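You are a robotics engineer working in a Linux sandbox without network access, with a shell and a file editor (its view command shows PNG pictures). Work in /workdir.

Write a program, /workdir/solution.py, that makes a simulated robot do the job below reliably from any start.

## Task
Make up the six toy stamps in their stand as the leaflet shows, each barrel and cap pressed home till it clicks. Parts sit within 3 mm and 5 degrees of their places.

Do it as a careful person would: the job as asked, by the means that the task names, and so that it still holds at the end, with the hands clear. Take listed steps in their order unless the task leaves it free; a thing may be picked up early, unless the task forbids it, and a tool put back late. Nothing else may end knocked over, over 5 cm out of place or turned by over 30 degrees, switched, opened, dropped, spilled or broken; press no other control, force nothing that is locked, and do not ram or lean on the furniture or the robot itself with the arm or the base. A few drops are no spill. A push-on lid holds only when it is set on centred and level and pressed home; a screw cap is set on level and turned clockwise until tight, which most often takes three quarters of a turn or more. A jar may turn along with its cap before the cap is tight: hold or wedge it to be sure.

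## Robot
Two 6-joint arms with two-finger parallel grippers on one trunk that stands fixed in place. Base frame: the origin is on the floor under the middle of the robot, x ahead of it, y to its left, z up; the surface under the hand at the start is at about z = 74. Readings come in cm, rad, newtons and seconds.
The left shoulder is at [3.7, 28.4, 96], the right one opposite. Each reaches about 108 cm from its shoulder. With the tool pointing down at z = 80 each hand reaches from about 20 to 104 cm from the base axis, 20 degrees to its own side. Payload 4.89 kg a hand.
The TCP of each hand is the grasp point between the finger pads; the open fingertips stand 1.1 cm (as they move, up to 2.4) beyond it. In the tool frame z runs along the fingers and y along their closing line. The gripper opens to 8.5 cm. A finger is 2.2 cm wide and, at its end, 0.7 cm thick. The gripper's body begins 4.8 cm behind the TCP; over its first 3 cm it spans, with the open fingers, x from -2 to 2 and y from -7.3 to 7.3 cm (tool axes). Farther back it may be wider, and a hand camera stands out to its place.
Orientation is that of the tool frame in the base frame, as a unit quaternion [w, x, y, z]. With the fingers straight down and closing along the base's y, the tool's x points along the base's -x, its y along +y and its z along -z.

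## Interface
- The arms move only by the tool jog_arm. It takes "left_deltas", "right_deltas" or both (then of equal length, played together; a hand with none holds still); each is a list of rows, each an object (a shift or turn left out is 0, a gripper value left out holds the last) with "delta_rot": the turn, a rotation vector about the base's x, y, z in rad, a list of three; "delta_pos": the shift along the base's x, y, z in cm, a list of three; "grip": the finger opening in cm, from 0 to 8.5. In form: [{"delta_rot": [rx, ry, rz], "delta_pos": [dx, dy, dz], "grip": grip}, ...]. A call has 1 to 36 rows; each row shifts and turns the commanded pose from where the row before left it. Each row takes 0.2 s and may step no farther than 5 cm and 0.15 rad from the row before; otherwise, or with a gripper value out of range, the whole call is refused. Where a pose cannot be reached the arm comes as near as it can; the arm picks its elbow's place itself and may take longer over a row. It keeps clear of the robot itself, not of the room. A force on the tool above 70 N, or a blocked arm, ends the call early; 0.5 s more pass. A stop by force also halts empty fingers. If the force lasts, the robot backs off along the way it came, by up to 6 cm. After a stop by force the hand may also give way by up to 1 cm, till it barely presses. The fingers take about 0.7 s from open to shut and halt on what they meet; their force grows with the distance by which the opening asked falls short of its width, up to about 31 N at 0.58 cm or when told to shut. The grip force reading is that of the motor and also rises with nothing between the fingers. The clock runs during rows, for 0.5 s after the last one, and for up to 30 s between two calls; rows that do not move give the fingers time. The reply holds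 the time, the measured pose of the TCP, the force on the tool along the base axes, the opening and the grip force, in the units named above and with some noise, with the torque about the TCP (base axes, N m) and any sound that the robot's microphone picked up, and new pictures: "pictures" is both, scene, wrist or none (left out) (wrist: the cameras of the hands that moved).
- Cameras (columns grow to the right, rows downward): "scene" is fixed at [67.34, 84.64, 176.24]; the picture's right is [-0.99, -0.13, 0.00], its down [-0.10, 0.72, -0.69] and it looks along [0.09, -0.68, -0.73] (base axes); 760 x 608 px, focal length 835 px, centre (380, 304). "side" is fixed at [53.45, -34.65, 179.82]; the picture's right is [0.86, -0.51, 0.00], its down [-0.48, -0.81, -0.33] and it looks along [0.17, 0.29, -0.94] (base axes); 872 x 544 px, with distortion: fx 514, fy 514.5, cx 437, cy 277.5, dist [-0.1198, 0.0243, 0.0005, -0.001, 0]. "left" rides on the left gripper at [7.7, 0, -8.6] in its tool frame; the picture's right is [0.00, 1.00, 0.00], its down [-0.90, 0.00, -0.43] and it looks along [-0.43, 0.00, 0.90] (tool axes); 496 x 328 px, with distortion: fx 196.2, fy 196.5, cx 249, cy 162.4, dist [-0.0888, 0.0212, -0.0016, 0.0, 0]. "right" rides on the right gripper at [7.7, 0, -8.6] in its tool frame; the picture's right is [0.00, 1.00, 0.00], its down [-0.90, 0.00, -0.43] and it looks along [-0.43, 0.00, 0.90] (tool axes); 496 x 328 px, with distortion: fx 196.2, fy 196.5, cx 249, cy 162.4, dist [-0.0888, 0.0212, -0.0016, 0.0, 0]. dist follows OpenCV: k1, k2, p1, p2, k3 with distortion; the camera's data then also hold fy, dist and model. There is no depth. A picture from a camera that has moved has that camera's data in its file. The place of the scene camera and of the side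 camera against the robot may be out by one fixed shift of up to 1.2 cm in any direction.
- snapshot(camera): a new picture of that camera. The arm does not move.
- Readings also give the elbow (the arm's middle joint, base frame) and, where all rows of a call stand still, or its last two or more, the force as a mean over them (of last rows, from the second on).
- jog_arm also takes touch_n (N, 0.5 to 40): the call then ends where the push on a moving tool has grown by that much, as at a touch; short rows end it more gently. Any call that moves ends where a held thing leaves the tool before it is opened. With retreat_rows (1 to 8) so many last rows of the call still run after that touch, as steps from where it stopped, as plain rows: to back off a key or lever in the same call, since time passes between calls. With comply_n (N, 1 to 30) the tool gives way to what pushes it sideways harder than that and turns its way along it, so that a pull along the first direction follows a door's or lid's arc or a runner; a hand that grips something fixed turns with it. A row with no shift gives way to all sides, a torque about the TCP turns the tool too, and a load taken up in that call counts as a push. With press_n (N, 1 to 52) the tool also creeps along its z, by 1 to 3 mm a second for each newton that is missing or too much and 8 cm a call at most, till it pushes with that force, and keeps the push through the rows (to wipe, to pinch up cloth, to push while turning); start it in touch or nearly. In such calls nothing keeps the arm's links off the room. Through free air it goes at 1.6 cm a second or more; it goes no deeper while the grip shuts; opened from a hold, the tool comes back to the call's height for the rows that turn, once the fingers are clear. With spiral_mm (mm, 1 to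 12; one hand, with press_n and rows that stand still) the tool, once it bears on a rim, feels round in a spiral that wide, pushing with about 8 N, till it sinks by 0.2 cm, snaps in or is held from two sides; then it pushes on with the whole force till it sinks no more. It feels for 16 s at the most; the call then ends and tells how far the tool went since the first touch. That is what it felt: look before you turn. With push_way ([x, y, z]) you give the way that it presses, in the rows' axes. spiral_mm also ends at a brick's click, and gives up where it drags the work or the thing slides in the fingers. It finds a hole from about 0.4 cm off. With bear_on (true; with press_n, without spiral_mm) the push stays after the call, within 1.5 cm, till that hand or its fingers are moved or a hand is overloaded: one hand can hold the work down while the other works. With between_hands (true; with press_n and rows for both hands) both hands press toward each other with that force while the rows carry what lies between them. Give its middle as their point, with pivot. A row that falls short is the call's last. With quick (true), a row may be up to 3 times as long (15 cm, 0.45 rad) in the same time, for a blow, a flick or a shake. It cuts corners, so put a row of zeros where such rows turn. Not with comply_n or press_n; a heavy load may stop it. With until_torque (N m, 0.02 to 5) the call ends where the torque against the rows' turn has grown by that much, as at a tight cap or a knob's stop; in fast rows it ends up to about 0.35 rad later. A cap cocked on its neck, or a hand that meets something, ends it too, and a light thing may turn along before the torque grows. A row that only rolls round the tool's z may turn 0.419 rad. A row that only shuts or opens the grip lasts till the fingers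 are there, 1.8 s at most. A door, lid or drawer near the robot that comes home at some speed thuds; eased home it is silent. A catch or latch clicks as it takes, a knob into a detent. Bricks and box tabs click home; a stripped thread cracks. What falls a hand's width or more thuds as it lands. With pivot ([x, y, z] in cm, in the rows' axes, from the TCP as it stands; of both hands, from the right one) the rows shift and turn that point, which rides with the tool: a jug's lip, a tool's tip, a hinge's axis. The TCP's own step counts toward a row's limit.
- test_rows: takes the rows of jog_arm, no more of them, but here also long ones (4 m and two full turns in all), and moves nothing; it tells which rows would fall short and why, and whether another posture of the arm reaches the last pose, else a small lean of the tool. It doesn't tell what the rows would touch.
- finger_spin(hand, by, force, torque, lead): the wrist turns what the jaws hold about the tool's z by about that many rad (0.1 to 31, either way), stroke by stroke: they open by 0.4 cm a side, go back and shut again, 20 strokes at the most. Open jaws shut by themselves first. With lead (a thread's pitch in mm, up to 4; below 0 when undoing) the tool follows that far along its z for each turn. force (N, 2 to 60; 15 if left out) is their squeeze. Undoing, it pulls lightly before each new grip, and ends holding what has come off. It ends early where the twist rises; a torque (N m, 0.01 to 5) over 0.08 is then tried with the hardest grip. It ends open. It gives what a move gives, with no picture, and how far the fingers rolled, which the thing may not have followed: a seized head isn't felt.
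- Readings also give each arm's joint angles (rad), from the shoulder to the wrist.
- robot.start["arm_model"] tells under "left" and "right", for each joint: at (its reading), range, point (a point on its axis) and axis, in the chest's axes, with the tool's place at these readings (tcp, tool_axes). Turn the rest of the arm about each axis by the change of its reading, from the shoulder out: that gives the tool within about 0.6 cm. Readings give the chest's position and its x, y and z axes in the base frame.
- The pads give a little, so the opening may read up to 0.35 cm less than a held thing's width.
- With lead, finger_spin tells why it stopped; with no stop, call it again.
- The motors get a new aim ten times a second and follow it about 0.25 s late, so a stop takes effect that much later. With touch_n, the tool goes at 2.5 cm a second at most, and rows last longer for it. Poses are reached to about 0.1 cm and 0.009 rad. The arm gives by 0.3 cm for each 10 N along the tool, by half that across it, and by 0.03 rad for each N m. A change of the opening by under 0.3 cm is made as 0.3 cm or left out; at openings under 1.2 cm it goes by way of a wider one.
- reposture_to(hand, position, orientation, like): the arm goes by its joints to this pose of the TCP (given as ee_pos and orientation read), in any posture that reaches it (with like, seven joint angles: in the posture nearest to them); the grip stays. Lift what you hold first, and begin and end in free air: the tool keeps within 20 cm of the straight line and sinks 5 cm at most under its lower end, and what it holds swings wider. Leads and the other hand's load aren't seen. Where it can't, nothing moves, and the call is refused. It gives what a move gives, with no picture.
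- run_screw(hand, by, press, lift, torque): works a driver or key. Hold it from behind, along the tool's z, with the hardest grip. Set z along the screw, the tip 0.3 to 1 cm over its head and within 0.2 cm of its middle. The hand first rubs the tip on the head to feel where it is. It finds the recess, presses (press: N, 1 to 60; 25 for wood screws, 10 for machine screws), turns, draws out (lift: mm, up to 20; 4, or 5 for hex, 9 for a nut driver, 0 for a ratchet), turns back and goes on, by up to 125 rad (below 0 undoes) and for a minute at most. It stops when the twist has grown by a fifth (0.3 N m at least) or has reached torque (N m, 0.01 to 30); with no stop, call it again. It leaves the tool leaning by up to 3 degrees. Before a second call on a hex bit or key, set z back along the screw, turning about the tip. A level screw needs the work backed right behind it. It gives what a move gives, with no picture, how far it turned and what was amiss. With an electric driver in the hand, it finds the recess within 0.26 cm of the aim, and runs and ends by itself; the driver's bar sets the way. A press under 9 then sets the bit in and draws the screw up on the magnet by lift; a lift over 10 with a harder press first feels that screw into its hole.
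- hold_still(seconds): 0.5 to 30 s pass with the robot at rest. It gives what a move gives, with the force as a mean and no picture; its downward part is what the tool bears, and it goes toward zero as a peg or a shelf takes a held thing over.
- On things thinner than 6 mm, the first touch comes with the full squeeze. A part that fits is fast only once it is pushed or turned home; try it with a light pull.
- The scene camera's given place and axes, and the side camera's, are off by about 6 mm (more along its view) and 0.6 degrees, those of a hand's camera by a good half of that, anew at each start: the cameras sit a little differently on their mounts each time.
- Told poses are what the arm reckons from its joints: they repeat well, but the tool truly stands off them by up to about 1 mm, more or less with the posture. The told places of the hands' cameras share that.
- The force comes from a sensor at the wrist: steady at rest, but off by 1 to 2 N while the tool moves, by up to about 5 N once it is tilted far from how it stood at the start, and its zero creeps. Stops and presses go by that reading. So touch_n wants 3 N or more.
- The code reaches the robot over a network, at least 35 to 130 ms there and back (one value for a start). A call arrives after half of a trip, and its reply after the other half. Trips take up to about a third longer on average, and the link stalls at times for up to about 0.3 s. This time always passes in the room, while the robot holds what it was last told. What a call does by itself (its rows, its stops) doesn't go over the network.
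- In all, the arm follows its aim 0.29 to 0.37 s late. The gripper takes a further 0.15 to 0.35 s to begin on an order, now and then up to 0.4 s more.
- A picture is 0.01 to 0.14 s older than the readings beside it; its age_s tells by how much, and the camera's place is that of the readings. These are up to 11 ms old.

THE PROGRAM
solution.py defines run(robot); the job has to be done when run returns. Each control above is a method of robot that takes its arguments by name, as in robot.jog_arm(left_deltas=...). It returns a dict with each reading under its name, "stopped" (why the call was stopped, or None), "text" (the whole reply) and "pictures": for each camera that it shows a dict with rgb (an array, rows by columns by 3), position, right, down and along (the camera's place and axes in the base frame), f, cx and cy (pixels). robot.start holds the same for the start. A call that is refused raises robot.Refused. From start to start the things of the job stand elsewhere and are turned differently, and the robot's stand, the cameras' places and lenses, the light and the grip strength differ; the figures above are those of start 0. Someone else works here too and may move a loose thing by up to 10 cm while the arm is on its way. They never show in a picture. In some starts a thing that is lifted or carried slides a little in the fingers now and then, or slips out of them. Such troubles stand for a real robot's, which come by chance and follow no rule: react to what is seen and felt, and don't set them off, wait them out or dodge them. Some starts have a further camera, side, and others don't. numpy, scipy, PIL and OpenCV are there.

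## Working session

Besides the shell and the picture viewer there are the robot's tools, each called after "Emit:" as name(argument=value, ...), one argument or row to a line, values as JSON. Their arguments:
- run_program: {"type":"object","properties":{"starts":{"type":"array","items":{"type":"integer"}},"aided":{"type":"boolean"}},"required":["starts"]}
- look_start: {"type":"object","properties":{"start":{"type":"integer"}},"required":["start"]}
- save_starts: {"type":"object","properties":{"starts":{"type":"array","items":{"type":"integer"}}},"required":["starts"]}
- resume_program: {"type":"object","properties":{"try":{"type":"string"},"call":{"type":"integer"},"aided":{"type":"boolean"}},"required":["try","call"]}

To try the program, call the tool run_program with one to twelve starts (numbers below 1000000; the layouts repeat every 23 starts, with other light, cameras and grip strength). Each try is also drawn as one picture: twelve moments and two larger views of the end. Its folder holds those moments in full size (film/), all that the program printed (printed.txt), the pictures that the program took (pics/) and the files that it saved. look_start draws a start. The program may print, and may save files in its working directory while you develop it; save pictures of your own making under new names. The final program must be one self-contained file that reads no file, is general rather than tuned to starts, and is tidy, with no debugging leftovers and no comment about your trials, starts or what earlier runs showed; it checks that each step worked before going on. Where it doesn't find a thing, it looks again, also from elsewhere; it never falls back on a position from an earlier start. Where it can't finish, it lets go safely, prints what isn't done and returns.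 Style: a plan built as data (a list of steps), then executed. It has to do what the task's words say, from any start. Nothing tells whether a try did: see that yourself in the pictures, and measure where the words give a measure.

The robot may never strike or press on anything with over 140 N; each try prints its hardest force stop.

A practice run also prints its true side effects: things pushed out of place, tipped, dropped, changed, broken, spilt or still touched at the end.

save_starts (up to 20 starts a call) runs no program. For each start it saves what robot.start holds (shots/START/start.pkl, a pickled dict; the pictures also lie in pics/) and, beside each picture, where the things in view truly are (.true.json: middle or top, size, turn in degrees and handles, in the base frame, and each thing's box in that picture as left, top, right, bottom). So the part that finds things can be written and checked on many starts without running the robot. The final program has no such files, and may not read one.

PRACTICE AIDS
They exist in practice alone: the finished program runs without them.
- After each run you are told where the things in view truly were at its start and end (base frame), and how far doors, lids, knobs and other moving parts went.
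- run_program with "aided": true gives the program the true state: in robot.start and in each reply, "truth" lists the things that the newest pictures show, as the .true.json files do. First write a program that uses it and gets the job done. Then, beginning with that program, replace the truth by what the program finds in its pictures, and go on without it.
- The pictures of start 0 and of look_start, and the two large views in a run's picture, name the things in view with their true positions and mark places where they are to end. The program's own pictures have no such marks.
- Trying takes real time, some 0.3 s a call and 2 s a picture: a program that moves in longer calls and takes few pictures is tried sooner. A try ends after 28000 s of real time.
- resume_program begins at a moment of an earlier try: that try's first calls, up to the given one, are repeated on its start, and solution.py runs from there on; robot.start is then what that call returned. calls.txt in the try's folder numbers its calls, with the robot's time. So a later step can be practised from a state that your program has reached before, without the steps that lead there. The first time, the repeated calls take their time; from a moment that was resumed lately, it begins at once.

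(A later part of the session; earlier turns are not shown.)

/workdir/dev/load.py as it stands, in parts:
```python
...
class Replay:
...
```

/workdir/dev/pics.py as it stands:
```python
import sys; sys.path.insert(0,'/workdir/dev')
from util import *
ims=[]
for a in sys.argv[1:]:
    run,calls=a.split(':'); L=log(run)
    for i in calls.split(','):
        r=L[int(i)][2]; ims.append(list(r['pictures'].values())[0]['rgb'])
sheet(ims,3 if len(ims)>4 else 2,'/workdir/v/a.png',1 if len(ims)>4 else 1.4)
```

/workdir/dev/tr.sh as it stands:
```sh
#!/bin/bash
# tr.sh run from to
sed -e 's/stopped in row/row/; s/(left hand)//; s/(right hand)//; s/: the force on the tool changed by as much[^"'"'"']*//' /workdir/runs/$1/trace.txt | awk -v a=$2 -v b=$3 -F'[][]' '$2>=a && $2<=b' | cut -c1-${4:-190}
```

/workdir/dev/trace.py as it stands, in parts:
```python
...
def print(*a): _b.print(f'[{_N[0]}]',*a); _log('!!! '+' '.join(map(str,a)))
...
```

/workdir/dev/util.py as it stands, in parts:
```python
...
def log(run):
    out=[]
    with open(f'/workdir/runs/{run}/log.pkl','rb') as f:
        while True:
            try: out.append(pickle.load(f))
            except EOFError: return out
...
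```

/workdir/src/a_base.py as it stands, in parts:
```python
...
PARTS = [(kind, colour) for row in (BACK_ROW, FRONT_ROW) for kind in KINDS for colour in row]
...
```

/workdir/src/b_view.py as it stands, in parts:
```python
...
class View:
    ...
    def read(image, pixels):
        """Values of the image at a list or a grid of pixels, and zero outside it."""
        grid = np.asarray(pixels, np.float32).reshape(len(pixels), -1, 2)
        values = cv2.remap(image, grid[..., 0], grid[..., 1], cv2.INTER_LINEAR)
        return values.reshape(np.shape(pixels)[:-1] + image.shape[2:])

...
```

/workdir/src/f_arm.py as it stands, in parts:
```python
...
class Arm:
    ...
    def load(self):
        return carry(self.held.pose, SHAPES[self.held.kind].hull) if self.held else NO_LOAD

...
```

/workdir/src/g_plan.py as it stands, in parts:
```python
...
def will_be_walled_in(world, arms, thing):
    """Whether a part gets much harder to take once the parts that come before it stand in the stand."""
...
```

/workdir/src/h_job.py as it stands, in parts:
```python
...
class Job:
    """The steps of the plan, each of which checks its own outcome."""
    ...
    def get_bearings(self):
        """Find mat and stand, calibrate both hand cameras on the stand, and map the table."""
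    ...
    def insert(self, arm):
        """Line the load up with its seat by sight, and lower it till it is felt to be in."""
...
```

```bash
cd /workdir; dev/tr.sh 015_start15 0 330 170 | head -230
```

```text
[45] find: red cup 0.85 [94.3, 24.43, 75.5] tilt 0.0 ax -122 x 0.0
[45] plan: 0.2 left w3.3/4.3/0 lean 12 tilt 12 roll -3 stop None
[48]    left {'touch_n': 5} z 77.98 F [0.0, 0.1, 0.6] w 4.28 []
[52] load: red cup d [-0.06, 0.05, 0.07] rot [-0.0, 0.0, 0.0] world [89.38, 4.42, 80.92] tilt 0.1 ax -26 x -11.4
[52] find_seat: [0.1, -0.02, 0.0]
[55]    left {'touch_n': 4} z 80.46 F [0.9, 0.6, 1.5] w 3.29 ['row 11 ']
[56]    left {'touch_n': 6} z 80.24 F [0.6, 0.5, -0.5] w 3.29 ['row 6 ']
[60] inspect: red cup [87.79, 1.36, 77.49] tilt 0.0 ax 27 x 0.2 off [0.02, 0.01, -0.01]
[62] find: orange cup 0.87 [73.77, 23.73, 75.5] tilt 0.0 ax -151 x 0.0
[62] plan: 0.7 left w3.3/4.3/0 lean 18 tilt 18 roll -4 stop None
[65]    left {'touch_n': 5} z 78.02 F [-0.8, -0.6, 0.6] w 4.37 []
[69] load: orange cup d [-0.02, 0.06, -0.01] rot [-0.0, -0.0, 0.0] world [89.26, -3.24, 83.5] tilt 0.3 ax 133 x -23.4
[69] find_seat: [0.03, -0.0, 0.0]
[72]    left {'touch_n': 4} z 80.43 F [0.4, -0.6, -0.5] w 3.29 ['row 10 ']
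[73]    left {'touch_n': 6} z 79.99 F [-0.6, -0.3, 2.1] w 3.29 ['row 10 ']
[77] inspect: orange cup [87.79, -4.8, 77.49] tilt 0.0 ax -142 x 0.2 off [0.0, -0.0, -0.01]
[80] find: yellow cup 0.86 [92.62, -19.22, 75.5] tilt 0.0 ax -153 x 0.0
[80] plan: 0.1 right w3.3/4.3/0 lean 6 tilt 6 roll -18 stop None
[83]    right {'touch_n': 5} z 77.96 F [0.4, 0.8, 0.7] w 4.28 []
[87] load: yellow cup d [0.0, -0.01, 0.1] rot [-0.0, -0.0, 0.0] world [90.82, -12.48, 80.84] tilt 0.2 ax -160 x -11.9
[87] find_seat: [-0.02, -0.03, 0.0]
[90]    right {'touch_n': 4} z 79.94 F [0.8, 0.0, 1.4] w 3.31 ['row 15 ']
[94] inspect: yellow cup [87.8, -11.02, 77.5] tilt 0.0 ax -176 x 0.2 off [-0.01, -0.07, 0.0]
[98] find: red barrel 0.87 [97.32, -25.48, 76.1] tilt 95.6 ax -178 x 1.4
[98] plan: 1.6 right w3.25/4.25/0 lean -54 tilt 42 roll -0 stop None
[101]    right {'touch_n': 5} z 77.21 F [0.8, 0.3, -0.4] w 4.32 []
[105] load: red barrel d [-0.12, 0.01, -0.0] rot [-0.0, 0.0, -0.0] world [81.76, -3.18, 82.91] tilt 0.2 ax -119 x 96.2
[105] find_seat: [-0.11, -0.08, -0.0]
[108]    right {'touch_n': 4} z 80.86 F [-1.8, 0.1, 1.9] w 3.24 ['row 19 ']
[112] inspect: red barrel [87.72, 1.26, 79.54] tilt 0.0 ax -149 x 0.2 off [-0.04, -0.09, -0.01]
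[114]    right {'touch_n': 24} z 84.31 F [1.0, 0.5, 2.7] w 0.0 ['heard: snap', 'row 26 ']
[117] find: orange barrel 0.92 [79.08, -35.57, 76.18] tilt 93.4 ax -102 x 77.8
[117] plan: 0.7 right w3.25/4.25/0 lean 48 tilt 45 roll 78 stop None
[120]    right {'touch_n': 5} z 77.25 F [-1.0, 0.2, 0.1] w 4.23 []
[124] load: orange barrel d [-0.05, 0.0, -0.03] rot [0.0, -0.0, -0.0] world [90.83, -4.76, 85.66] tilt 0.4 ax -151 x 12.4
[124] find_seat: [-0.08, -0.06, -0.0]
[127]    right {'touch_n': 4} z 81.06 F [0.1, 0.0, 0.8] w 3.24 ['row 17 ']
[131] inspect: orange barrel [87.74, -4.84, 79.55] tilt 0.0 ax -117 x 0.2 off [-0.05, -0.05, -0.0]
[133]    right {'touch_n': 24} z 84.11 F [0.2, 0.7, 3.9] w 0.0 ['heard: snap', 'row 26 ']
[136] find: yellow barrel 0.85 [96.14, -34.49, 76.18] tilt 93.4 ax 70 x -110.5
[136] plan: 4.4 right w3.25/4.25/0 lean 114 tilt 21 roll -78 stop [84.0, -20.0, 76.0]
[139]    right {'touch_n': 5} z 77.58 F [0.0, 0.5, 0.3] w 4.28 []
[143]    right {'touch_n': 5} z 79.05 F [0.8, 0.9, 0.6] w 3.24 []
[144]    right {'touch_n': 4} z 77.54 F [0.3, 1.4, 2.1] w 3.24 ['row 16 ']
[148] find: yellow barrel 0.87 [84.32, -20.52, 76.18] tilt 93.4 ax -69 x 110.9
[148] plan: 0.6 right w3.25/4.25/0 lean 48 tilt 45 roll 54 stop None
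[151]    right {'touch_n': 5} z 77.21 F [-0.4, 0.5, 0.8] w 4.28 []
[155] load: yellow barrel d [0.0, -0.01, -0.03] rot [-0.0, -0.0, 0.0] world [90.8, -10.92, 85.64] tilt 0.1 ax -133 x 12.0
[155] find_seat: [-0.04, -0.05, -0.0]
[158]    right {'touch_n': 4} z 81.10 F [-0.3, -0.1, 0.3] w 3.24 ['row 17 ']
[162] inspect: yellow barrel [87.91, -11.03, 79.56] tilt 0.0 ax 58 x 0.2 off [0.1, -0.08, 0.01]
[164]    right {'touch_n': 24} z 84.13 F [-0.6, 0.5, 3.3] w 0.0 ['heard: snap', 'row 25 ']
[170] find: red cap 0.89 [70.48, 17.12, 75.25] tilt 2.3 ax 131 x -26.9
[170] plan: 0.3 left w3.0/4.0/0 lean 12 tilt 14 roll 31 stop None
[173]    left {'touch_n': 5} z 77.47 F [-0.3, -0.3, 0.1] w 4.05 []
[175] !!! fit the red cap: the fingers shut to 2.2 cm, which is not the width of the red cap
[178] inspect: red cap None built 2
[182] find: red cap 0.87 [79.08, 17.21, 75.29] tilt 0.0 ax -94 x -28.7
[182] plan: 0.4 left w3.0/4.0/0 lean 12 tilt 12 roll 71 stop None
[185]    left {'touch_n': 5} z 77.38 F [-0.4, -0.1, 0.0] w 4.05 []
[189] load: red cap d [-0.21, 0.06, 0.06] rot [0.0, 0.1, -0.0] world [86.39, -1.8, 85.2] tilt 0.3 ax 9 x 0.3
[189] find_seat: [0.06, 0.02, -0.0]
[192]    left {'touch_n': 4} z 84.33 F [-0.1, -0.6, 1.3] w 2.99 ['row 12 ']
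[193]    left {'touch_n': 6} z 83.86 F [0.3, 0.2, 2.1] w 2.99 ['row 10 ']
[194]    left {'touch_n': 11} z 83.76 F [0.6, -0.5, 1.7] w 2.99 ['heard: snap', 'row 9 ']
[198] inspect: red cap [87.79, 1.44, 81.68] tilt 0.0 ax 143 x 0.7 off [0.03, 0.09, -0.02]
[201] find: orange cap 0.88 [80.27, -27.42, 75.29] tilt 0.0 ax -145 x -46.5
[201] plan: 0.2 right w3.0/4.0/0 lean 6 tilt 6 roll -13 stop None
[204]    right {'touch_n': 5} z 77.29 F [0.1, 0.8, 0.5] w 4.0 []
[208] load: orange cap d [-0.11, -0.02, 0.06] rot [-0.0, 0.0, 0.0] world [87.94, -1.76, 85.19] tilt 0.3 ax -71 x -35.7
[208] find_seat: [-0.06, -0.05, -0.0]
[211]    right {'touch_n': 4} z 84.19 F [0.8, -0.1, -0.2] w 2.97 ['row 12 ']
[212]    right {'touch_n': 6} z 83.81 F [1.1, 0.4, 1.6] w 2.97 ['row 8 ']
[213]    right {'touch_n': 11} z 83.70 F [1.7, 0.2, 1.5] w 2.97 ['heard: snap', 'row 9 ']
[217] inspect: orange cap [87.74, -4.84, 81.67] tilt 0.0 ax -79 x 145.0 off [-0.04, -0.05, -0.03]
[223] find: yellow cap 0.93 [97.37, 5.59, 75.27] tilt 0.8 ax 86 x 36.6
[223] plan: 1.9 left w3.0/4.0/0 lean 30 tilt 30 roll -15 stop None
[226]    left {'touch_n': 5} z 77.41 F [-0.9, 0.2, 1.1] w 3.96 []
[230] load: yellow cap d [-0.12, 0.04, 0.02] rot [-0.0, 0.0, 0.0] world [89.41, -12.47, 87.73] tilt 0.2 ax -149 x 0.2
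[230] find_seat: [0.1, -0.03, 0.0]
[233]    left {'touch_n': 4} z 84.43 F [-1.2, -0.8, 2.0] w 3.04 ['row 11 ']
[234]    left {'touch_n': 6} z 83.96 F [-0.4, -0.8, 2.6] w 3.04 ['row 11 ']
[235]    left {'touch_n': 11} z 83.84 F [-0.9, -0.8, 2.7] w 3.04 ['heard: snap', 'row 10 ']
[239] inspect: yellow cap [87.81, -10.91, 81.68] tilt 0.0 ax 95 x -144.5 off [0.0, 0.03, -0.02]
[241] find: green cup 0.90 [85.95, 25.02, 75.5] tilt 0.0 ax -121 x 0.0
[241] plan: 0.0 left w3.3/4.3/0 lean 0 tilt 0 roll -3 stop None
[244]    left {'touch_n': 5} z 77.78 F [0.2, 0.2, 0.6] w 4.32 []
[248] load: green cup d [-0.03, 0.04, -0.03] rot [-0.0, -0.0, -0.0] world [83.14, 2.91, 83.57] tilt 0.4 ax 174 x -11.6
[248] find_seat: [-0.0, -0.0, 0.0]
[251]    left {'touch_n': 4} z 80.20 F [0.7, 1.6, -0.3] w 3.31 ['row 11 ']
[252]    left {'touch_n': 6} z 80.15 F [0.7, 1.6, 0.0] w 3.31 ['row 5 ']
[255] load: green cup d [0.01, 0.01, -0.01] rot [-0.0, -0.0, -0.0] world [83.15, 2.87, 83.47] tilt 0.3 ax -25 x -12.1
[255] find_seat: [0.04, -0.05, 0.0]
[258]    left {'touch_n': 4} z 80.25 F [0.4, 1.4, 0.6] w 3.31 ['row 10 ']
[259]    left {'touch_n': 6} z 80.08 F [0.2, 0.8, 1.6] w 3.31 ['row 5 ']
[263] inspect: green cup [81.62, 1.36, 77.5] tilt 0.0 ax 75 x 0.2 off [0.01, 0.04, -0.0]
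[265] find: blue cup 0.90 [89.28, 8.81, 75.5] tilt 0.0 ax 161 x 0.0
[265] plan: 0.4 left w3.3/4.3/0 lean 6 tilt 6 roll 48 stop None
[268]    left {'touch_n': 5} z 78.00 F [-0.1, -0.1, -0.1] w 4.32 []
[272] load: blue cup d [-0.09, 0.06, 0.09] rot [-0.0, 0.0, 0.0] world [83.22, -3.35, 83.39] tilt 0.3 ax 116 x 36.2
[272] find_seat: [0.03, 0.01, 0.0]
[275]    left {'touch_n': 4} z 80.00 F [0.1, 0.4, 0.8] w 3.24 ['row 15 ']
[279] inspect: blue cup [81.63, -4.81, 77.5] tilt 0.0 ax 176 x 0.2 off [-0.01, 0.02, 0.0]
[284] find: purple cup 0.88 [97.92, 16.71, 75.55] tilt 1.4 ax -175 x 0.0
[284] plan: 1.0 left w3.3/4.3/0 lean 18 tilt 19 roll 5 stop None
[287]    left {'touch_n': 5} z 77.95 F [-0.6, 0.4, 1.0] w 4.37 []
[291] load: purple cup d [-0.16, 0.05, 0.05] rot [0.0, 0.0, -0.0] world [83.33, -11.06, 83.51] tilt 0.1 ax 68 x -23.5
[291] find_seat: [-0.01, -0.03, 0.0]
[294]    left {'touch_n': 4} z 80.64 F [-0.6, -0.7, 1.0] w 3.24 ['row 7 ']
[295]    left {'touch_n': 6} z 80.64 F [-0.3, -0.4, 1.6] w 3.24 ['row 5 ']
[298] load: purple cup d [0.34, 0.05, 0.15] rot [-0.0, -0.0, 0.0] world [82.92, -13.78, 80.84] tilt 0.3 ax -137 x -24.1
[298] find_seat: [-0.04, 0.03, 0.0]
[301]    left {'touch_n': 4} z 81.20 F [-1.0, 0.1, 0.6] w 3.24 ['row 6 ']
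[302]    left {'touch_n': 6} z 81.11 F [-0.6, 0.1, 0.7] w 3.24 ['row 5 ']
[303]    left {'press_n': 8, 'spiral_mm': 3, 'push_way': [0, 0, -1]} z 80.67 F [-0.5, -0.2, 0.8] w 3.24 ['the left tool went since the first touch: [-0.36, 0.13, -0.46]',
[306] load: purple cup d [-0.07, 0.02, 0.23] rot [-0.0, 0.0, 0.0] world [83.18, -11.05, 83.35] tilt 0.2 ax -24 x -23.9
[306] find_seat: [-0.18, -0.06, 0.0]
[309]    left {'touch_n': 4} z 81.14 F [-1.0, 0.6, 1.0] w 3.24 ['row 9 ']
[310]    left {'touch_n': 6} z 81.13 F [-0.7, 0.4, 1.5] w 3.24 ['row 5 ']
[311]    left {'press_n': 8, 'spiral_mm': 3, 'push_way': [0, 0, -1]} z 80.65 F [-0.6, 0.2, 0.8] w 3.24 ['the left tool went since the first touch: [-0.3, 0.03, -0.48]', '
[318] inspect: purple cup None built 0
[318] !!! fit the purple cup: the purple cup is not seen on its seat
[322] inspect: purple cup None built 0
[326] find: purple cup 0.76 [81.14, -11.01, 77.45] tilt 3.9 ax 76 x -0.1
[326] plan: 0.1 right w3.3/4.3/0 lean -6 tilt 10 roll -33 stop None
[329]    right {'touch_n': 5} z 79.84 F [0.6, 0.7, 1.1] w 4.28 []
```

```bash
cd /workdir; free -m; cat /sys/fs/cgroup/memory.max /sys/fs/cgroup/memory.peak /sys/fs/cgroup/memory.events 2>/dev/null; dmesg 2>/dev/null | tail -5; export OMP_NUM_THREADS=1; cat > dev/t_mem.py <<'E'
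exec(open('/workdir/dev/load.py').read())
import resource,time
for run in sys.argv[1:]:
    R=Replay(run); print('log',resource.getrusage(0).ru_maxrss/1e3)
    job=Job(R); t=time.process_time(); job.get_bearings(); print('bearings',time.process_time()-t,resource.getrusage(0).ru_maxrss/1e3, R.n)
    for kind,colour in PARTS:
        t=time.process_time()
        w=[will_be_walled_in(job.world,job.arms,x) for x in job.world.things if (x.kind,x.colour)==(kind,colour)]
        print(kind,colour,w,round(time.process_time()-t,1),resource.getrusage(0).ru_maxrss/1e3)
E
python dev/t_mem.py 015_start6; for r in runs/015_*; do echo $r $(sed -n '43,45p' $r/calls.txt | tr '\n' ' '); done
```

```text
               total        used        free      shared  buff/cache   available
Mem:            3984         371        3538          13         299        3613
Swap:              0           0           0
log 102.2
bearings 14.295192036000001 411.288 43
cup red [np.False_] 0.5 439.48
cup orange [np.False_] 0.3 439.72
cup yellow [np.False_] 0.1 439.72
barrel red [np.False_] 0.1 439.72
barrel orange [np.False_] 0.1 439.72
barrel yellow [np.False_] 0.1 439.72
cap red [np.False_] 0.1 439.72
cap orange [np.False_] 0.4 439.72
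cap yellow [np.False_] 0.4 439.72
cup green [np.False_] 0.3 439.72
cup blue [np.False_] 0.3 439.72
cup purple [np.False_] 0.2 439.72
barrel green [np.False_] 0.1 439.72
barrel blue [np.False_] 0.2 439.72
barrel purple [np.False_] 0.2 439.72
cap green [np.False_, np.False_] 0.3 439.72
cap blue [np.False_] 0.3 439.72
cap purple [np.False_] 0.2 439.72
runs/015_start10 43 95.4 s jog_arm 44 98.1 s jog_arm 45 99.5 s jog_arm
runs/015_start12 43 96.3 s jog_arm 44 99.6 s jog_arm 45 100.8 s jog_arm
runs/015_start13 43 93.1 s jog_arm 44 96.8 s jog_arm 45 98.1 s jog_arm
runs/015_start15 43 97.4 s jog_arm 44 118.8 s jog_arm 45 119.7 s jog_arm
runs/015_start16 43 96.4 s jog_arm 44 118.0 s jog_arm 45 118.9 s jog_arm
runs/015_start17 43 97.8 s jog_arm 44 101.6 s jog_arm 45 102.9 s jog_arm
runs/015_start21 43 101.1 s jog_arm 44 104.9 s jog_arm 45 106.4 s jog_arm
runs/015_start5 43 92.2 s jog_arm 44 94.9 s jog_arm 45 96.2 s jog_arm
runs/015_start6 43 97.3 s jog_arm
runs/015_start7 43 98.0 s jog_arm 44 103.2 s jog_arm 45 108.8 s jog_arm
runs/015_start8 43 99.5 s jog_arm 44 103.7 s jog_arm 45 105.0 s jog_arm
runs/015_start9 43 99.7 s jog_arm 44 104.0 s jog_arm 45 105.6 s jog_arm
```

```bash
cd /workdir; export OMP_NUM_THREADS=1; cat > /tmp/a.py <<'E'
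import sys; sys.path.insert(0,'/workdir/dev')
from util import *
L=log('015_start15')
print([t['name'] for t in L[0][2]['truth']])
for i,(n,k,r) in enumerate(L):
    if 270<=i<=345 and r.get('pictures') and r.get('truth'):
        print(i,[(t['name'],t['centre']) for t in r['truth'] if 'cup' in t['name'] and t['centre'][2]>77 or 'stand' in t['name']])
for i in range(284,313):
    n,k,r=L[i]; print(i,r['left_ee_pos'],r['left_ft_force'],r['left_torque'],r['left_gripper_width'],[l for l in r['text'].split('\n') if not l.startswith(('left','right','chest','clock','picture'))])
E
python /tmp/a.py; python dev/pics.py 015_start15:283,286,291,298,306,316
```

```text
['red dust cup', 'orange dust cup', 'yellow dust cup', 'green dust cup', 'blue dust cup', 'purple dust cup', 'red stamp barrel', 'red picture cap', 'orange stamp barrel', 'orange picture cap', 'yellow stamp barrel', 'yellow picture cap', 'green stamp barrel', 'green picture cap', 'blue stamp barrel', 'blue picture cap']
272 [('red dust cup', [87.7, 1.4, 77.5]), ('orange dust cup', [87.7, -4.9, 77.5]), ('yellow dust cup', [87.8, -11.0, 77.5]), ('green dust cup', [81.6, 1.3, 77.5]), ('blue dust cup', [83.1, -3.4, 83.4])]
279 [('red dust cup', [87.7, 1.4, 77.5]), ('orange dust cup', [87.7, -4.9, 77.5]), ('yellow dust cup', [87.8, -11.0, 77.5]), ('green dust cup', [81.6, 1.3, 77.5]), ('blue dust cup', [81.5, -4.8, 77.5])]
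281 [('red dust cup', [87.7, 1.4, 77.5]), ('orange dust cup', [87.7, -4.9, 77.5]), ('yellow dust cup', [87.8, -11.0, 77.5]), ('green dust cup', [81.6, 1.3, 77.5]), ('blue dust cup', [81.5, -4.8, 77.5])]
284 [('red dust cup', [87.7, 1.4, 77.5]), ('orange dust cup', [87.7, -4.9, 77.5]), ('yellow dust cup', [87.8, -11.0, 77.5]), ('green dust cup', [81.6, 1.3, 77.5]), ('blue dust cup', [81.5, -4.8, 77.5])]
286 [('red dust cup', [87.7, 1.4, 77.5]), ('orange dust cup', [87.7, -4.9, 77.5]), ('yellow dust cup', [87.8, -11.0, 77.5]), ('green dust cup', [81.6, 1.3, 77.5]), ('blue dust cup', [81.5, -4.8, 77.5])]
291 [('red dust cup', [87.7, 1.4, 77.5]), ('orange dust cup', [87.7, -4.9, 77.5]), ('yellow dust cup', [87.8, -11.0, 77.5]), ('green dust cup', [81.6, 1.3, 77.5]), ('blue dust cup', [81.5, -4.8, 77.5]), ('purple dust cup', [83.1, -11.1, 83.6])]
298 [('red dust cup', [87.7, 1.4, 77.5]), ('orange dust cup', [87.7, -4.9, 77.5]), ('yellow dust cup', [87.8, -11.0, 77.5]), ('green dust cup', [81.6, 1.3, 77.5]), ('blue dust cup', [81.5, -4.8, 77.5]), ('purple dust cup', [83.0, -14.0, 80.5])]
306 [('red dust cup', [87.7, 1.3, 77.5]), ('orange dust cup', [87.6, -4.9, 77.5]), ('yellow dust cup', [87.6, -11.1, 77.5]), ('green dust cup', [81.5, 1.4, 77.5]), ('blue dust cup', [81.4, -4.8, 77.5]), ('purple dust cup', [83.2, -11.2, 83.2])]
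316 [('red dust cup', [87.6, 1.2, 77.5]), ('orange dust cup', [87.5, -5.0, 77.5]), ('yellow dust cup', [87.4, -11.2, 77.5]), ('green dust cup', [81.5, 1.3, 77.5]), ('blue dust cup', [81.3, -4.9, 77.5]), ('purple dust cup', [81.2, -11.0, 77.5])]
318 [('red dust cup', [87.6, 1.2, 77.5]), ('orange dust cup', [87.5, -5.0, 77.5]), ('yellow dust cup', [87.4, -11.2, 77.5]), ('green dust cup', [81.5, 1.3, 77.5]), ('blue dust cup', [81.3, -4.9, 77.5]), ('purple dust cup', [81.2, -11.0, 77.5])]
322 [('red dust cup', [87.6, 1.2, 77.5]), ('orange dust cup', [87.5, -5.0, 77.5]), ('yellow dust cup', [87.4, -11.2, 77.5]), ('green dust cup', [81.5, 1.3, 77.5]), ('blue dust cup', [81.3, -4.9, 77.5]), ('purple dust cup', [81.2, -11.0, 77.5])]
324 [('red dust cup', [87.6, 1.2, 77.5]), ('orange dust cup', [87.5, -5.0, 77.5]), ('yellow dust cup', [87.4, -11.2, 77.5]), ('green dust cup', [81.5, 1.3, 77.5]), ('blue dust cup', [81.3, -4.9, 77.5]), ('purple dust cup', [81.2, -11.0, 77.5])]
326 [('red dust cup', [87.6, 1.2, 77.5]), ('orange dust cup', [87.5, -5.0, 77.5]), ('yellow dust cup', [87.4, -11.2, 77.5]), ('green dust cup', [81.5, 1.3, 77.5]), ('blue dust cup', [81.3, -4.9, 77.5]), ('purple dust cup', [81.2, -11.0, 77.5])]
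328 [('red dust cup', [87.6, 1.2, 77.5]), ('orange dust cup', [87.5, -5.0, 77.5]), ('yellow dust cup', [87.4, -11.2, 77.5]), ('green dust cup', [81.5, 1.3, 77.5]), ('blue dust cup', [81.3, -4.9, 77.5]), ('purple dust cup', [81.2, -11.0, 77.5])]
333 [('red dust cup', [87.6, 1.2, 77.5]), ('orange dust cup', [87.5, -5.0, 77.5]), ('yellow dust cup', [87.4, -11.2, 77.5]), ('green dust cup', [81.5, 1.3, 77.5]), ('blue dust cup', [81.3, -4.9, 77.5]), ('purple dust cup', [81.6, -8.0, 81.0])]
340 [('red dust cup', [87.6, 1.2, 77.5]), ('orange dust cup', [87.5, -5.0, 77.5]), ('yellow dust cup', [87.4, -11.2, 77.5]), ('green dust cup', [81.5, 1.3, 77.5]), ('blue dust cup', [81.3, -4.9, 77.5]), ('purple dust cup', [81.6, -8.1, 81.1])]
284 [93.68, 16.7, 83.82] [-0.9, 0.0, 0.6] [0.05, -0.07, 0.03] 4.37 []
285 [97.87, 16.66, 82.58] [-1.2, 0.2, 0.2] [-0.01, -0.13, 0.01] 4.37 []
286 [97.87, 16.66, 82.59] [-1.4, 0.4, 0.2] [-0.04, -0.17, -0.01] 4.37 []
287 [97.83, 16.77, 77.95] [-0.6, 0.4, 1.0] [-0.01, -0.02, 0.01] 4.37 []
288 [97.83, 16.77, 77.98] [-0.4, 0.8, 0.7] [-0.07, -0.01, -0.01] 3.31 []
289 [97.82, 16.75, 82.47] [-0.8, 0.4, -0.3] [-0.04, -0.11, -0.01] 3.31 []
290 [83.14, -11.0, 86.05] [-0.8, 0.0, 0.4] [0.05, -0.09, 0.03] 3.31 []
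291 [83.15, -10.99, 86.04] [-0.6, -0.2, 0.4] [0.07, -0.05, 0.03] 3.31 []
292 [81.43, -10.87, 82.46] [-0.2, 0.0, 0.4] [0.04, -0.01, 0.03] 3.31 []
293 [81.5, -10.98, 81.23] [-0.4, -0.5, 1.0] [0.12, -0.01, 0.05] 3.31 []
294 [81.47, -10.93, 80.64] [-0.6, -0.7, 1.0] [0.14, -0.09, 0.06] 3.24 ["stopped in row 7 (left hand): the force on the tool changed by as much as was asked; the commanded pose now lies on the row's line, as far along as the tool got"]
295 [81.47, -10.93, 80.64] [-0.3, -0.4, 1.6] [0.08, -0.08, 0.05] 3.24 ["stopped in row 5 (left hand): the force on the tool changed by as much as was asked; the commanded pose now lies on the row's line, as far along as the tool got"]
296 [81.46, -10.93, 82.58] [-0.6, 0.3, -0.4] [-0.02, -0.08, -0.01] 3.24 []
297 [82.92, -13.93, 83.59] [-0.7, -0.7, 0.1] [0.13, -0.09, 0.06] 3.24 []
298 [82.92, -13.92, 83.61] [-0.9, -0.7, 0.1] [0.13, -0.11, 0.06] 3.24 []
299 [81.68, -11.09, 82.65] [-1.1, 0.4, 0.2] [-0.01, -0.13, 0.03] 3.24 []
300 [81.69, -11.11, 81.46] [-0.3, -0.1, -0.1] [0.04, -0.03, 0.02] 3.24 []
301 [81.62, -11.01, 81.2] [-1.0, 0.1, 0.6] [0.06, -0.09, 0.03] 3.24 ["stopped in row 6 (left hand): the force on the tool changed by as much as was asked; the commanded pose now lies on the row's line, as far along as the tool got"]
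302 [81.58, -10.99, 81.11] [-0.6, 0.1, 0.7] [0.1, -0.01, 0.03] 3.24 ["stopped in row 5 (left hand): the force on the tool changed by as much as was asked; the commanded pose now lies on the row's line, as far along as the tool got"]
303 [81.22, -10.87, 80.67] [-0.5, -0.2, 0.8] [0.08, -0.01, 0.01] 3.24 ['the left tool went since the first touch: [-0.36, 0.13, -0.46]', 'stopped in row 3 (left hand): it sank and bears again, or is held from two sides; the commanded pose is now the measured one']
304 [81.25, -10.85, 82.62] [-0.7, -0.2, -0.8] [0.02, -0.11, 0.01] 3.24 []
305 [83.07, -11.12, 86.33] [-0.5, -0.1, -0.3] [0.02, -0.07, 0.01] 3.24 []
306 [83.08, -11.12, 86.32] [-0.6, 0.1, -0.1] [0.0, -0.08, 0.02] 3.24 []
307 [81.45, -11.09, 82.88] [-0.8, -0.6, 0.3] [0.13, -0.09, 0.06] 3.24 []
308 [81.42, -11.11, 81.72] [-0.7, -0.2, 0.4] [0.06, -0.09, 0.04] 3.24 []
309 [81.35, -11.0, 81.14] [-1.0, 0.6, 1.0] [0.06, -0.04, 0.02] 3.24 ["stopped in row 9 (left hand): the force on the tool changed by as much as was asked; the commanded pose now lies on the row's line, as far along as the tool got"]
310 [81.34, -10.99, 81.13] [-0.7, 0.4, 1.5] [0.06, -0.02, 0.02] 3.24 ["stopped in row 5 (left hand): the force on the tool changed by as much as was asked; the commanded pose now lies on the row's line, as far along as the tool got"]
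311 [81.03, -10.97, 80.65] [-0.6, 0.2, 0.8] [0.01, -0.01, 0.0] 3.24 ['the left tool went since the first touch: [-0.3, 0.03, -0.48]', 'stopped in row 3 (left hand): it sank and bears again, or is held from two sides; the commanded pose is now the measured one']
312 [81.17, -10.9, 80.63] [-0.8, -0.2, -0.4] [0.05, -0.12, 0.02] 4.32 []Traceback (most recent call last):
  File "/workdir/dev/pics.py", line 7, in <module>
    r=L[int(i)][2]; ims.append(list(r['pictures'].values())[0]['rgb'])
                               ~~~~~~~~~~~~~~~~~~~~~~~~~~~~^^^
IndexError: list index out of range
```

View /workdir/v/a.png

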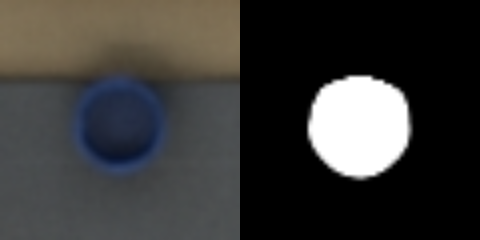

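```bash
cd /workdir; export OMP_NUM_THREADS=1; python dev/pics.py 015_start15:272,291,298,306,316,333; cat dev/loads.py dev/mk_hand.py dev/t_hand3.py
```

```text
import sys,re; sys.path.insert(0,'/workdir/dev')
from util import *
np.set_printoptions(suppress=True,precision=2)
thr=float(sys.argv[1]); E=[]
for run in sys.argv[2:]:
    L=log(run); plan=''
    for line in open(f'/workdir/runs/{run}/trace.txt'):
        if 'plan:' in line: plan=re.search(r'w\S+ lean \S+',line)[0]
        m=re.match(r'\[(\d+)\] load: (\w+) (\w+) d (\[.*?\]) rot (\[.*?\]) world (\[.*?\]) tilt (\S+)',line)
        if m:
            r=L[int(m[1])][2]; h=list(r['pictures'])[0]; T=tool(r,h)
            t=[t for t in r.get('truth',[]) if t['name'].startswith(m[2]) and t['name'].endswith(m[3])]
            if not t: continue
            d=np.array(eval(m[4])); e=T[:3,:3].T@(np.array(t[0]['centre'])-eval(m[6]))
            E.append((m[3]+('+' if 'lean -' not in plan else '-'),e,d+e,t[0]['tilt']-float(m[7])))
            if np.linalg.norm(d+e)>thr or np.linalg.norm(e)>thr or abs(t[0]['tilt']-float(m[7]))>3: print(run,m[1],m[2],m[3],plan,'fit d',d,'true d',d+e,'rot',m[5],'tilt',m[7],t[0]['tilt'])
for k in sorted(set(e[0] for e in E)):
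    e=np.array([np.r_[x[1],x[2]] for x in E if x[0]==k]); print(k,len(e),'err',np.median(e[:,:3],0),e[:,:3].std(0),'true d',np.median(e[:,3:],0),e[:,3:].std(0))
exec(open('/workdir/dev/load.py').read())
import re,os
f='dev/handset.pkl'; out=pickle.load(open(f,'rb')) if os.path.exists(f) else []
for run in sys.argv[1:]:
    loads={}
    for line in open(f'/workdir/runs/{run}/trace.txt'):
        if 'plan:' in line: m=re.search(r'w(\S+) lean (\S+)',line); w,lean=float(m[1]),float(m[2]); first=True
        m=re.match(r'\[(\d+)\] load: (\w+) (\w+)',line)
        if m and first: loads[int(m[1])]=(m[2],m[3],w,lean); first=False
    for i,v,T in calviews(run):
        if i in loads:
            c,k,w,lean=loads[i]
            if w==4.5: continue
            hold=GRIPS[k][0].holds[int(round((lean+174)/6))]
            t=[t for t in T if t['name'].startswith(c) and t['name'].endswith(k)]
            if t and k=='cup' and run=='013_start2' and c=='yellow': continue
            v.maps={}
            out.append(dict(run=run,call=i,colour=c,kind=k,lean=lean,pose=inv(hold),truth=t[0] if t else None,view=v.__dict__))
pickle.dump(out,open(f,'wb')); print(len(out))
import pickle,numpy as np
O=sum((pickle.load(open(f'/tmp/h2_{h}.pkl','rb')) for h in(0,1)),[])
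for w in (.7,.5):
 for gain in (9,.15,.08,.04):
  print('w',w,'gain',gain,end=': ')
  for k in('cup','barrel','cap'):
    r=[]
    for j in range(5):
        bad=0;n=0
        for kk,lean,jj,F in O:
            if kk!=k or jj!=j: continue
            s=w*F[:,0]+(1-w)*F[:,1]; b=s.argmax(); b=b if s[b]>s[0]+gain else 0
            n+=1; bad+=F[b,2]>.2 or F[b,3]>5
        r.append(bad)
    print(k,n,r,end='  ')
  print()
```

View /workdir/v/a.png

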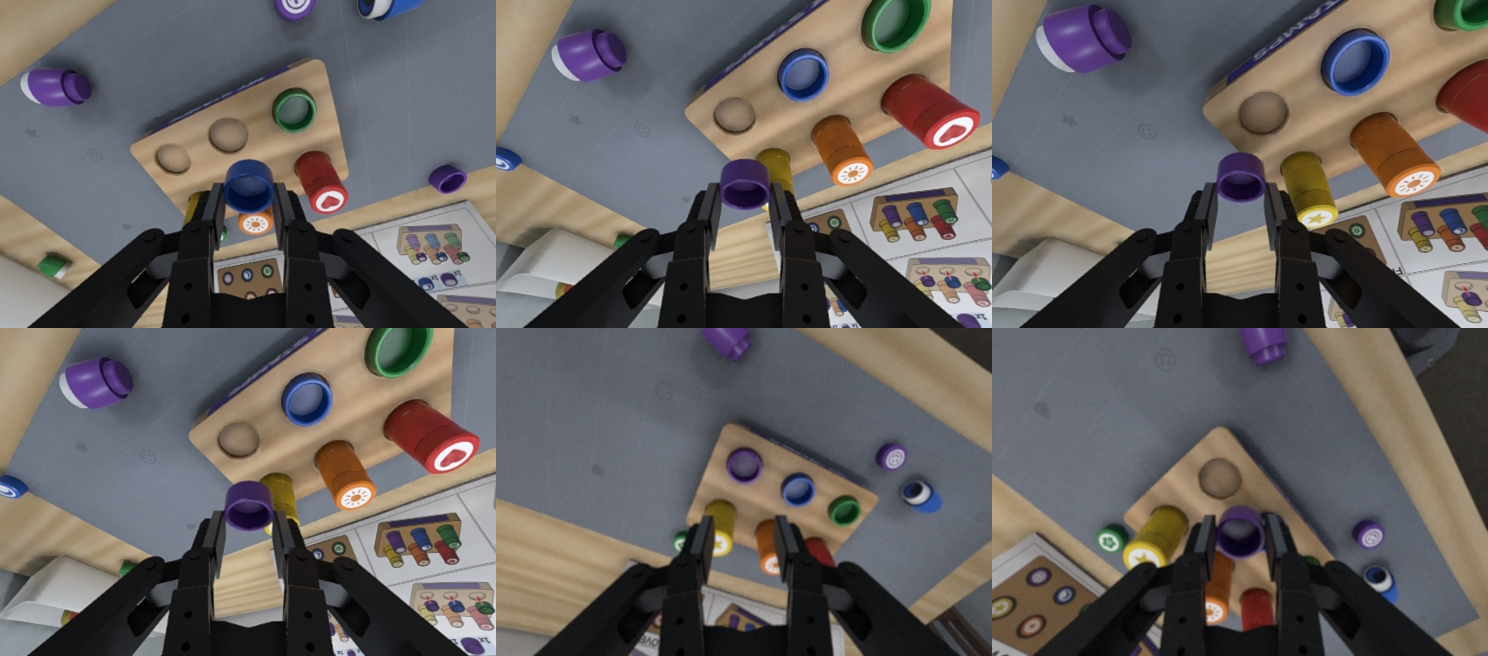

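```bash
cd /workdir; export OMP_NUM_THREADS=1; python dev/loads.py 0.35 runs/015_start{5,7,8,9,10,12,13,15,16,17,21} 2>&1 | tail -3; python dev/loads.py 0.35 015_start{5,7,8,9,10,12,13,15,16,17,21} 014_start{1,3,4,20}; grep -h '!!!' runs/015_*/trace.txt | cut -c1-130 | sed 's/\[[0-9]*\] //' | sort | uniq -c | sort -rn | head -50; cat dev/util.py dev/t_hand2.py
```

```text
    with open(f'/workdir/runs/{run}/log.pkl','rb') as f:
         ~~~~^^^^^^^^^^^^^^^^^^^^^^^^^^^^^^^^^^^^^
FileNotFoundError: [Errno 2] No such file or directory: '/workdir/runs/runs/015_start5/log.pkl'
015_start10 267 blue cup w3.3/4.3/0 lean 0 fit d [-0.03  0.04  0.02] true d [ 0.06 -0.1  -0.05] rot [-0.0, 0.0, 0.0] tilt 0.4 4
015_start12 134 orange barrel w3.25/4.25/0 lean -48 fit d [-0.08  0.02  0.02] true d [ 0.04  0.01 -0.11] rot [0.0, 0.0, 0.0] tilt 0.5 4
015_start12 155 yellow barrel w3.25/4.25/0 lean 48 fit d [0.04 0.01 0.04] true d [ 0.02  0.01 -0.02] rot [0.0, -0.0, -0.0] tilt 0.1 4
015_start13 87 yellow cup w3.3/4.3/0 lean 12 fit d [-0.13 -0.03  0.03] true d [ 0.01  0.09 -0.07] rot [0.0, 0.0, -0.0] tilt 0.2 4
015_start15 298 purple cup w3.3/4.3/0 lean 18 fit d [0.34 0.05 0.15] true d [ 0.26 -0.08  0.53] rot [-0.0, -0.0, 0.0] tilt 0.3 1
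015_start15 306 purple cup w3.3/4.3/0 lean 18 fit d [-0.07  0.02  0.23] true d [-0.12 -0.09  0.4 ] rot [-0.0, 0.0, 0.0] tilt 0.2 1
015_start15 333 purple cup w3.3/4.3/0 lean -6 fit d [-0.02 -0.01 -0.04] true d [ 0.07  0.02 -0.05] rot [0.0, -0.0, 0.0] tilt 0.3 4
015_start15 340 purple cup w3.3/4.3/0 lean -6 fit d [ 0.01 -0.02 -0.02] true d [ 0.04  0.04 -0.07] rot [0.0, 0.0, 0.0] tilt 0.2 4
015_start15 366 purple cup w3.3/4.3/0 lean 6 fit d [-0.03 -0.01 -0.01] true d [-0.01  0.01 -0.04] rot [0.0, -0.0, -0.0] tilt 0.2 5
015_start15 373 purple cup w3.3/4.3/0 lean 6 fit d [ 0.   -0.01 -0.01] true d [ 0.06  0.01 -0.03] rot [0.0, -0.0, -0.0] tilt 0.4 5
015_start17 145 yellow barrel w3.25/4.25/0 lean -48 fit d [0.14 0.   0.15] true d [-0.13 -0.05  0.2 ] rot [-0.0, 0.0, -0.0] tilt 0.3 5
014_start4 114 red barrel w3.25/4.25/0 lean -48 fit d [-0.11  0.03 -0.01] true d [-0.1   0.01 -0.06] rot [0.0, 0.0, 0.0] tilt 0.3 4
014_start4 183 yellow barrel w3.25/4.25/0 lean 48 fit d [-0.09 -0.    0.12] true d [ 0.07 -0.02 -0.25] rot [0.0, 0.0, -0.0] tilt 0.3 1
014_start20 112 yellow cup w3.3/4.3/0 lean 6 fit d [-0.1   0.06  0.11] true d [ 0.11  0.02 -0.11] rot [-0.0, 0.0, 0.0] tilt 0.1 10
barrel+ 50 err [ 0.01 -0.   -0.07] [0.08 0.06 0.1 ] true d [-0.03 -0.   -0.03] [0.11 0.06 0.08]
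barrel- 27 err [ 0.09  0.   -0.09] [0.11 0.04 0.08] true d [ 0.02  0.   -0.08] [0.09 0.04 0.14]
cap+ 68 err [ 0.12  0.   -0.16] [0.06 0.06 0.05] true d [ 0.01  0.   -0.07] [0.07 0.05 0.07]
cap- 7 err [ 0.09 -0.02 -0.1 ] [0.07 0.03 0.03] true d [-0.02  0.01 -0.02] [0.06 0.03 0.07]
cup+ 103 err [ 0.05 -0.01 -0.05] [0.07 0.07 0.07] true d [ 0.03 -0.02 -0.02] [0.07 0.06 0.09]
cup- 2 err [ 0.06  0.04 -0.03] [0.03 0.02 0.02] true d [ 0.06  0.03 -0.06] [0.02 0.01 0.01]
     11 !!! All six stamps are made up.
      3 !!! fit the purple cup: the purple cup is not seen on its seat
      1 !!! fit the red cap: the fingers shut to 2.2 cm, which is not the width of the red cap
      1 !!! fit the orange cup: the fingers shut to 2.5 cm, which is not the width of the orange cup
      1 !!! check the purple stamp: there is no place from which to look at [108.  -0.  75.]
import numpy as np, cv2, json, pickle, glob
from PIL import Image
def K(p): return np.array([[p['f'],0,p['cx']],[0,p.get('fy',p['f']),p['cy']],[0,0,1.]])
def D(p): return np.array(p.get('dist',[0,0,0,0,0]),float)
def Rc(p): return np.array([p['right'],p['down'],p['along']],float)
def rays(p,uv):
    uv=np.array(uv,float).reshape(-1,1,2)
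    n=cv2.undistortPointsIter(uv,K(p),D(p),None,None,(3,30,1e-9)).reshape(-1,2)
    return np.c_[n,np.ones(len(n))]@Rc(p)
def onz(p,uv,z):
    d=rays(p,uv); o=np.array(p['position']); return o+d*((z-o[2])/d[:,2:3])
def proj(p,X):
    c=(np.array(X,float).reshape(-1,3)-p['position'])@Rc(p).T
    return cv2.projectPoints(c,np.zeros(3),np.zeros(3),K(p),D(p))[0].reshape(-1,2)
def tri(obs):
    A=np.zeros((3,3));b=np.zeros(3)
    for p,uv in obs:
        d=rays(p,uv)[0];d/=np.linalg.norm(d);M=np.eye(3)-np.outer(d,d);A+=M;b+=M@p['position']
    return np.linalg.solve(A,b)
def load(png):
    p=json.load(open(png[:-4]+'.json')); p={k:(np.array(v) if isinstance(v,list) else v) for k,v in p.items()}
    p['rgb']=np.array(Image.open(png).convert('RGB')); return p
def start(i): return pickle.load(open(f'/workdir/shots/{i}/start.pkl','rb'))
def truth(i):
    T={}
    for f in glob.glob(f'/workdir/shots/{i}/pics/*.true.json'):
        for t in json.load(open(f))['things']: T[t['name']]=t
    return T
def sheet(ims,cols,path,scale=1):
    ims=[Image.fromarray(m) if isinstance(m,np.ndarray) else m for m in ims]
    if scale!=1: ims=[m.resize((int(m.width*scale),int(m.height*scale)),Image.LANCZOS) for m in ims]
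    w=max(m.width for m in ims);h=max(m.height for m in ims)
    W=Image.new('RGB',(w*cols,h*((len(ims)+cols-1)//cols)))
    for i,m in enumerate(ims): W.paste(m,(w*(i%cols),h*(i//cols)))
    W.save(path)
def plane(p,o,ex,ey,w,h,s):
    u,v=np.meshgrid(np.arange(w)/s,np.arange(h)/s)
    X=np.array(o)+u[...,None]*np.array(ex)+v[...,None]*np.array(ey)
    c=(X-p['position'])@Rc(p).T; z=np.maximum(c[...,2],1e-3); x=c[...,0]/z;y=c[...,1]/z;r=x*x+y*y;d=D(p)
    k=1+d[0]*r+d[1]*r*r
    U=(x*k+2*d[2]*x*y+d[3]*(r+2*x*x))*p['f']+p['cx'];V=(y*k+2*d[3]*x*y+d[2]*(r+2*y*y))*p.get('fy',p['f'])+p['cy']
    return cv2.remap(p['rgb'],U.astype('f4'),V.astype('f4'),cv2.INTER_CUBIC)
def log(run):
    out=[]
    with open(f'/workdir/runs/{run}/log.pkl','rb') as f:
        while True:
            try: out.append(pickle.load(f))
            except EOFError: return out
from scipy.spatial.transform import Rotation as Rot
COLL=[1,2,5,6,8,11,12,16,18,20,21,22]
def tool(r,h):
    q=r[h+'_orientation'];T=np.eye(4);T[:3,:3]=Rot.from_quat([*q[1:],q[0]]).as_matrix();T[:3,3]=r[h+'_ee_pos'];return T
def shots(run):
    return [(h,r,p) for n,k,r in log(run)[1:] for h,p in (r.get('pictures') or {}).items() if h in('left','right')]
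import sys
src=open('/workdir/dev/t_hand1.py').read().split("if __name__")[0]; exec(src)
rng=np.random.default_rng(0); half=int(sys.argv[1]); out=[]
def examine(v,k,c,held):
    sh=painted(SHAPES[k]); E=v.tool@held; patch=Patch(v,c,place_of(E))
    def fitted(start,spread):
        pose,share=fit_shape([v],sh,c,start,spread,axes=v.tool); return patch.match(sh,pose)[0],share,pose
    a=fitted(E,[.15,.05,.15,.5,3,.5])
    slips = lattice([-0.6,-.3,0,.3,0.6], [0], [-0.5, 0, 0.5, 1], [0], [-20, -10, 0, 10, 20], [0]).reshape(-1, 6)
    starts = sorted((v.tool @ nudge(held, slip) for slip in slips), key=lambda start: -patch.match(sh, start)[0])
    return [a]+[fitted(s,[.2,.05,.2,.5,5,.5]) for s in starts[:5]]
for d in D[half::2]:
    v=prep(d); k,c=d['kind'],d['colour']
    ref=fit_shape([v],painted(SHAPES[k]),c,v.tool@d['pose'],[.1,.05,.1,.5,2,.5],axes=v.tool)[0]
    for j in range(5):
        s=np.zeros(6)
        if j: 
            a=rng.uniform(0,6.3); m=[0,.3,.6,.2,.4][j]; s[[0,2]]=m*np.cos(a),m*np.sin(a); s[4]=[0,0,0,6,15][j]*rng.choice([-1,1])
        fits=examine(v,k,c,nudge(d['pose'],s))
        def err(p):
            q=inv(ref)@p; m=carry(q,np.array([[0,0,-SHAPES[k].half]]))[0]; return norm(m[:2]),angle(axis_of(q),Z)
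        out.append((k,d['lean'],j,np.array([[m,sh,*err(p)] for m,sh,p in fits])))
pickle.dump(out,open(f'/tmp/h2_{half}.pkl','wb'))
```

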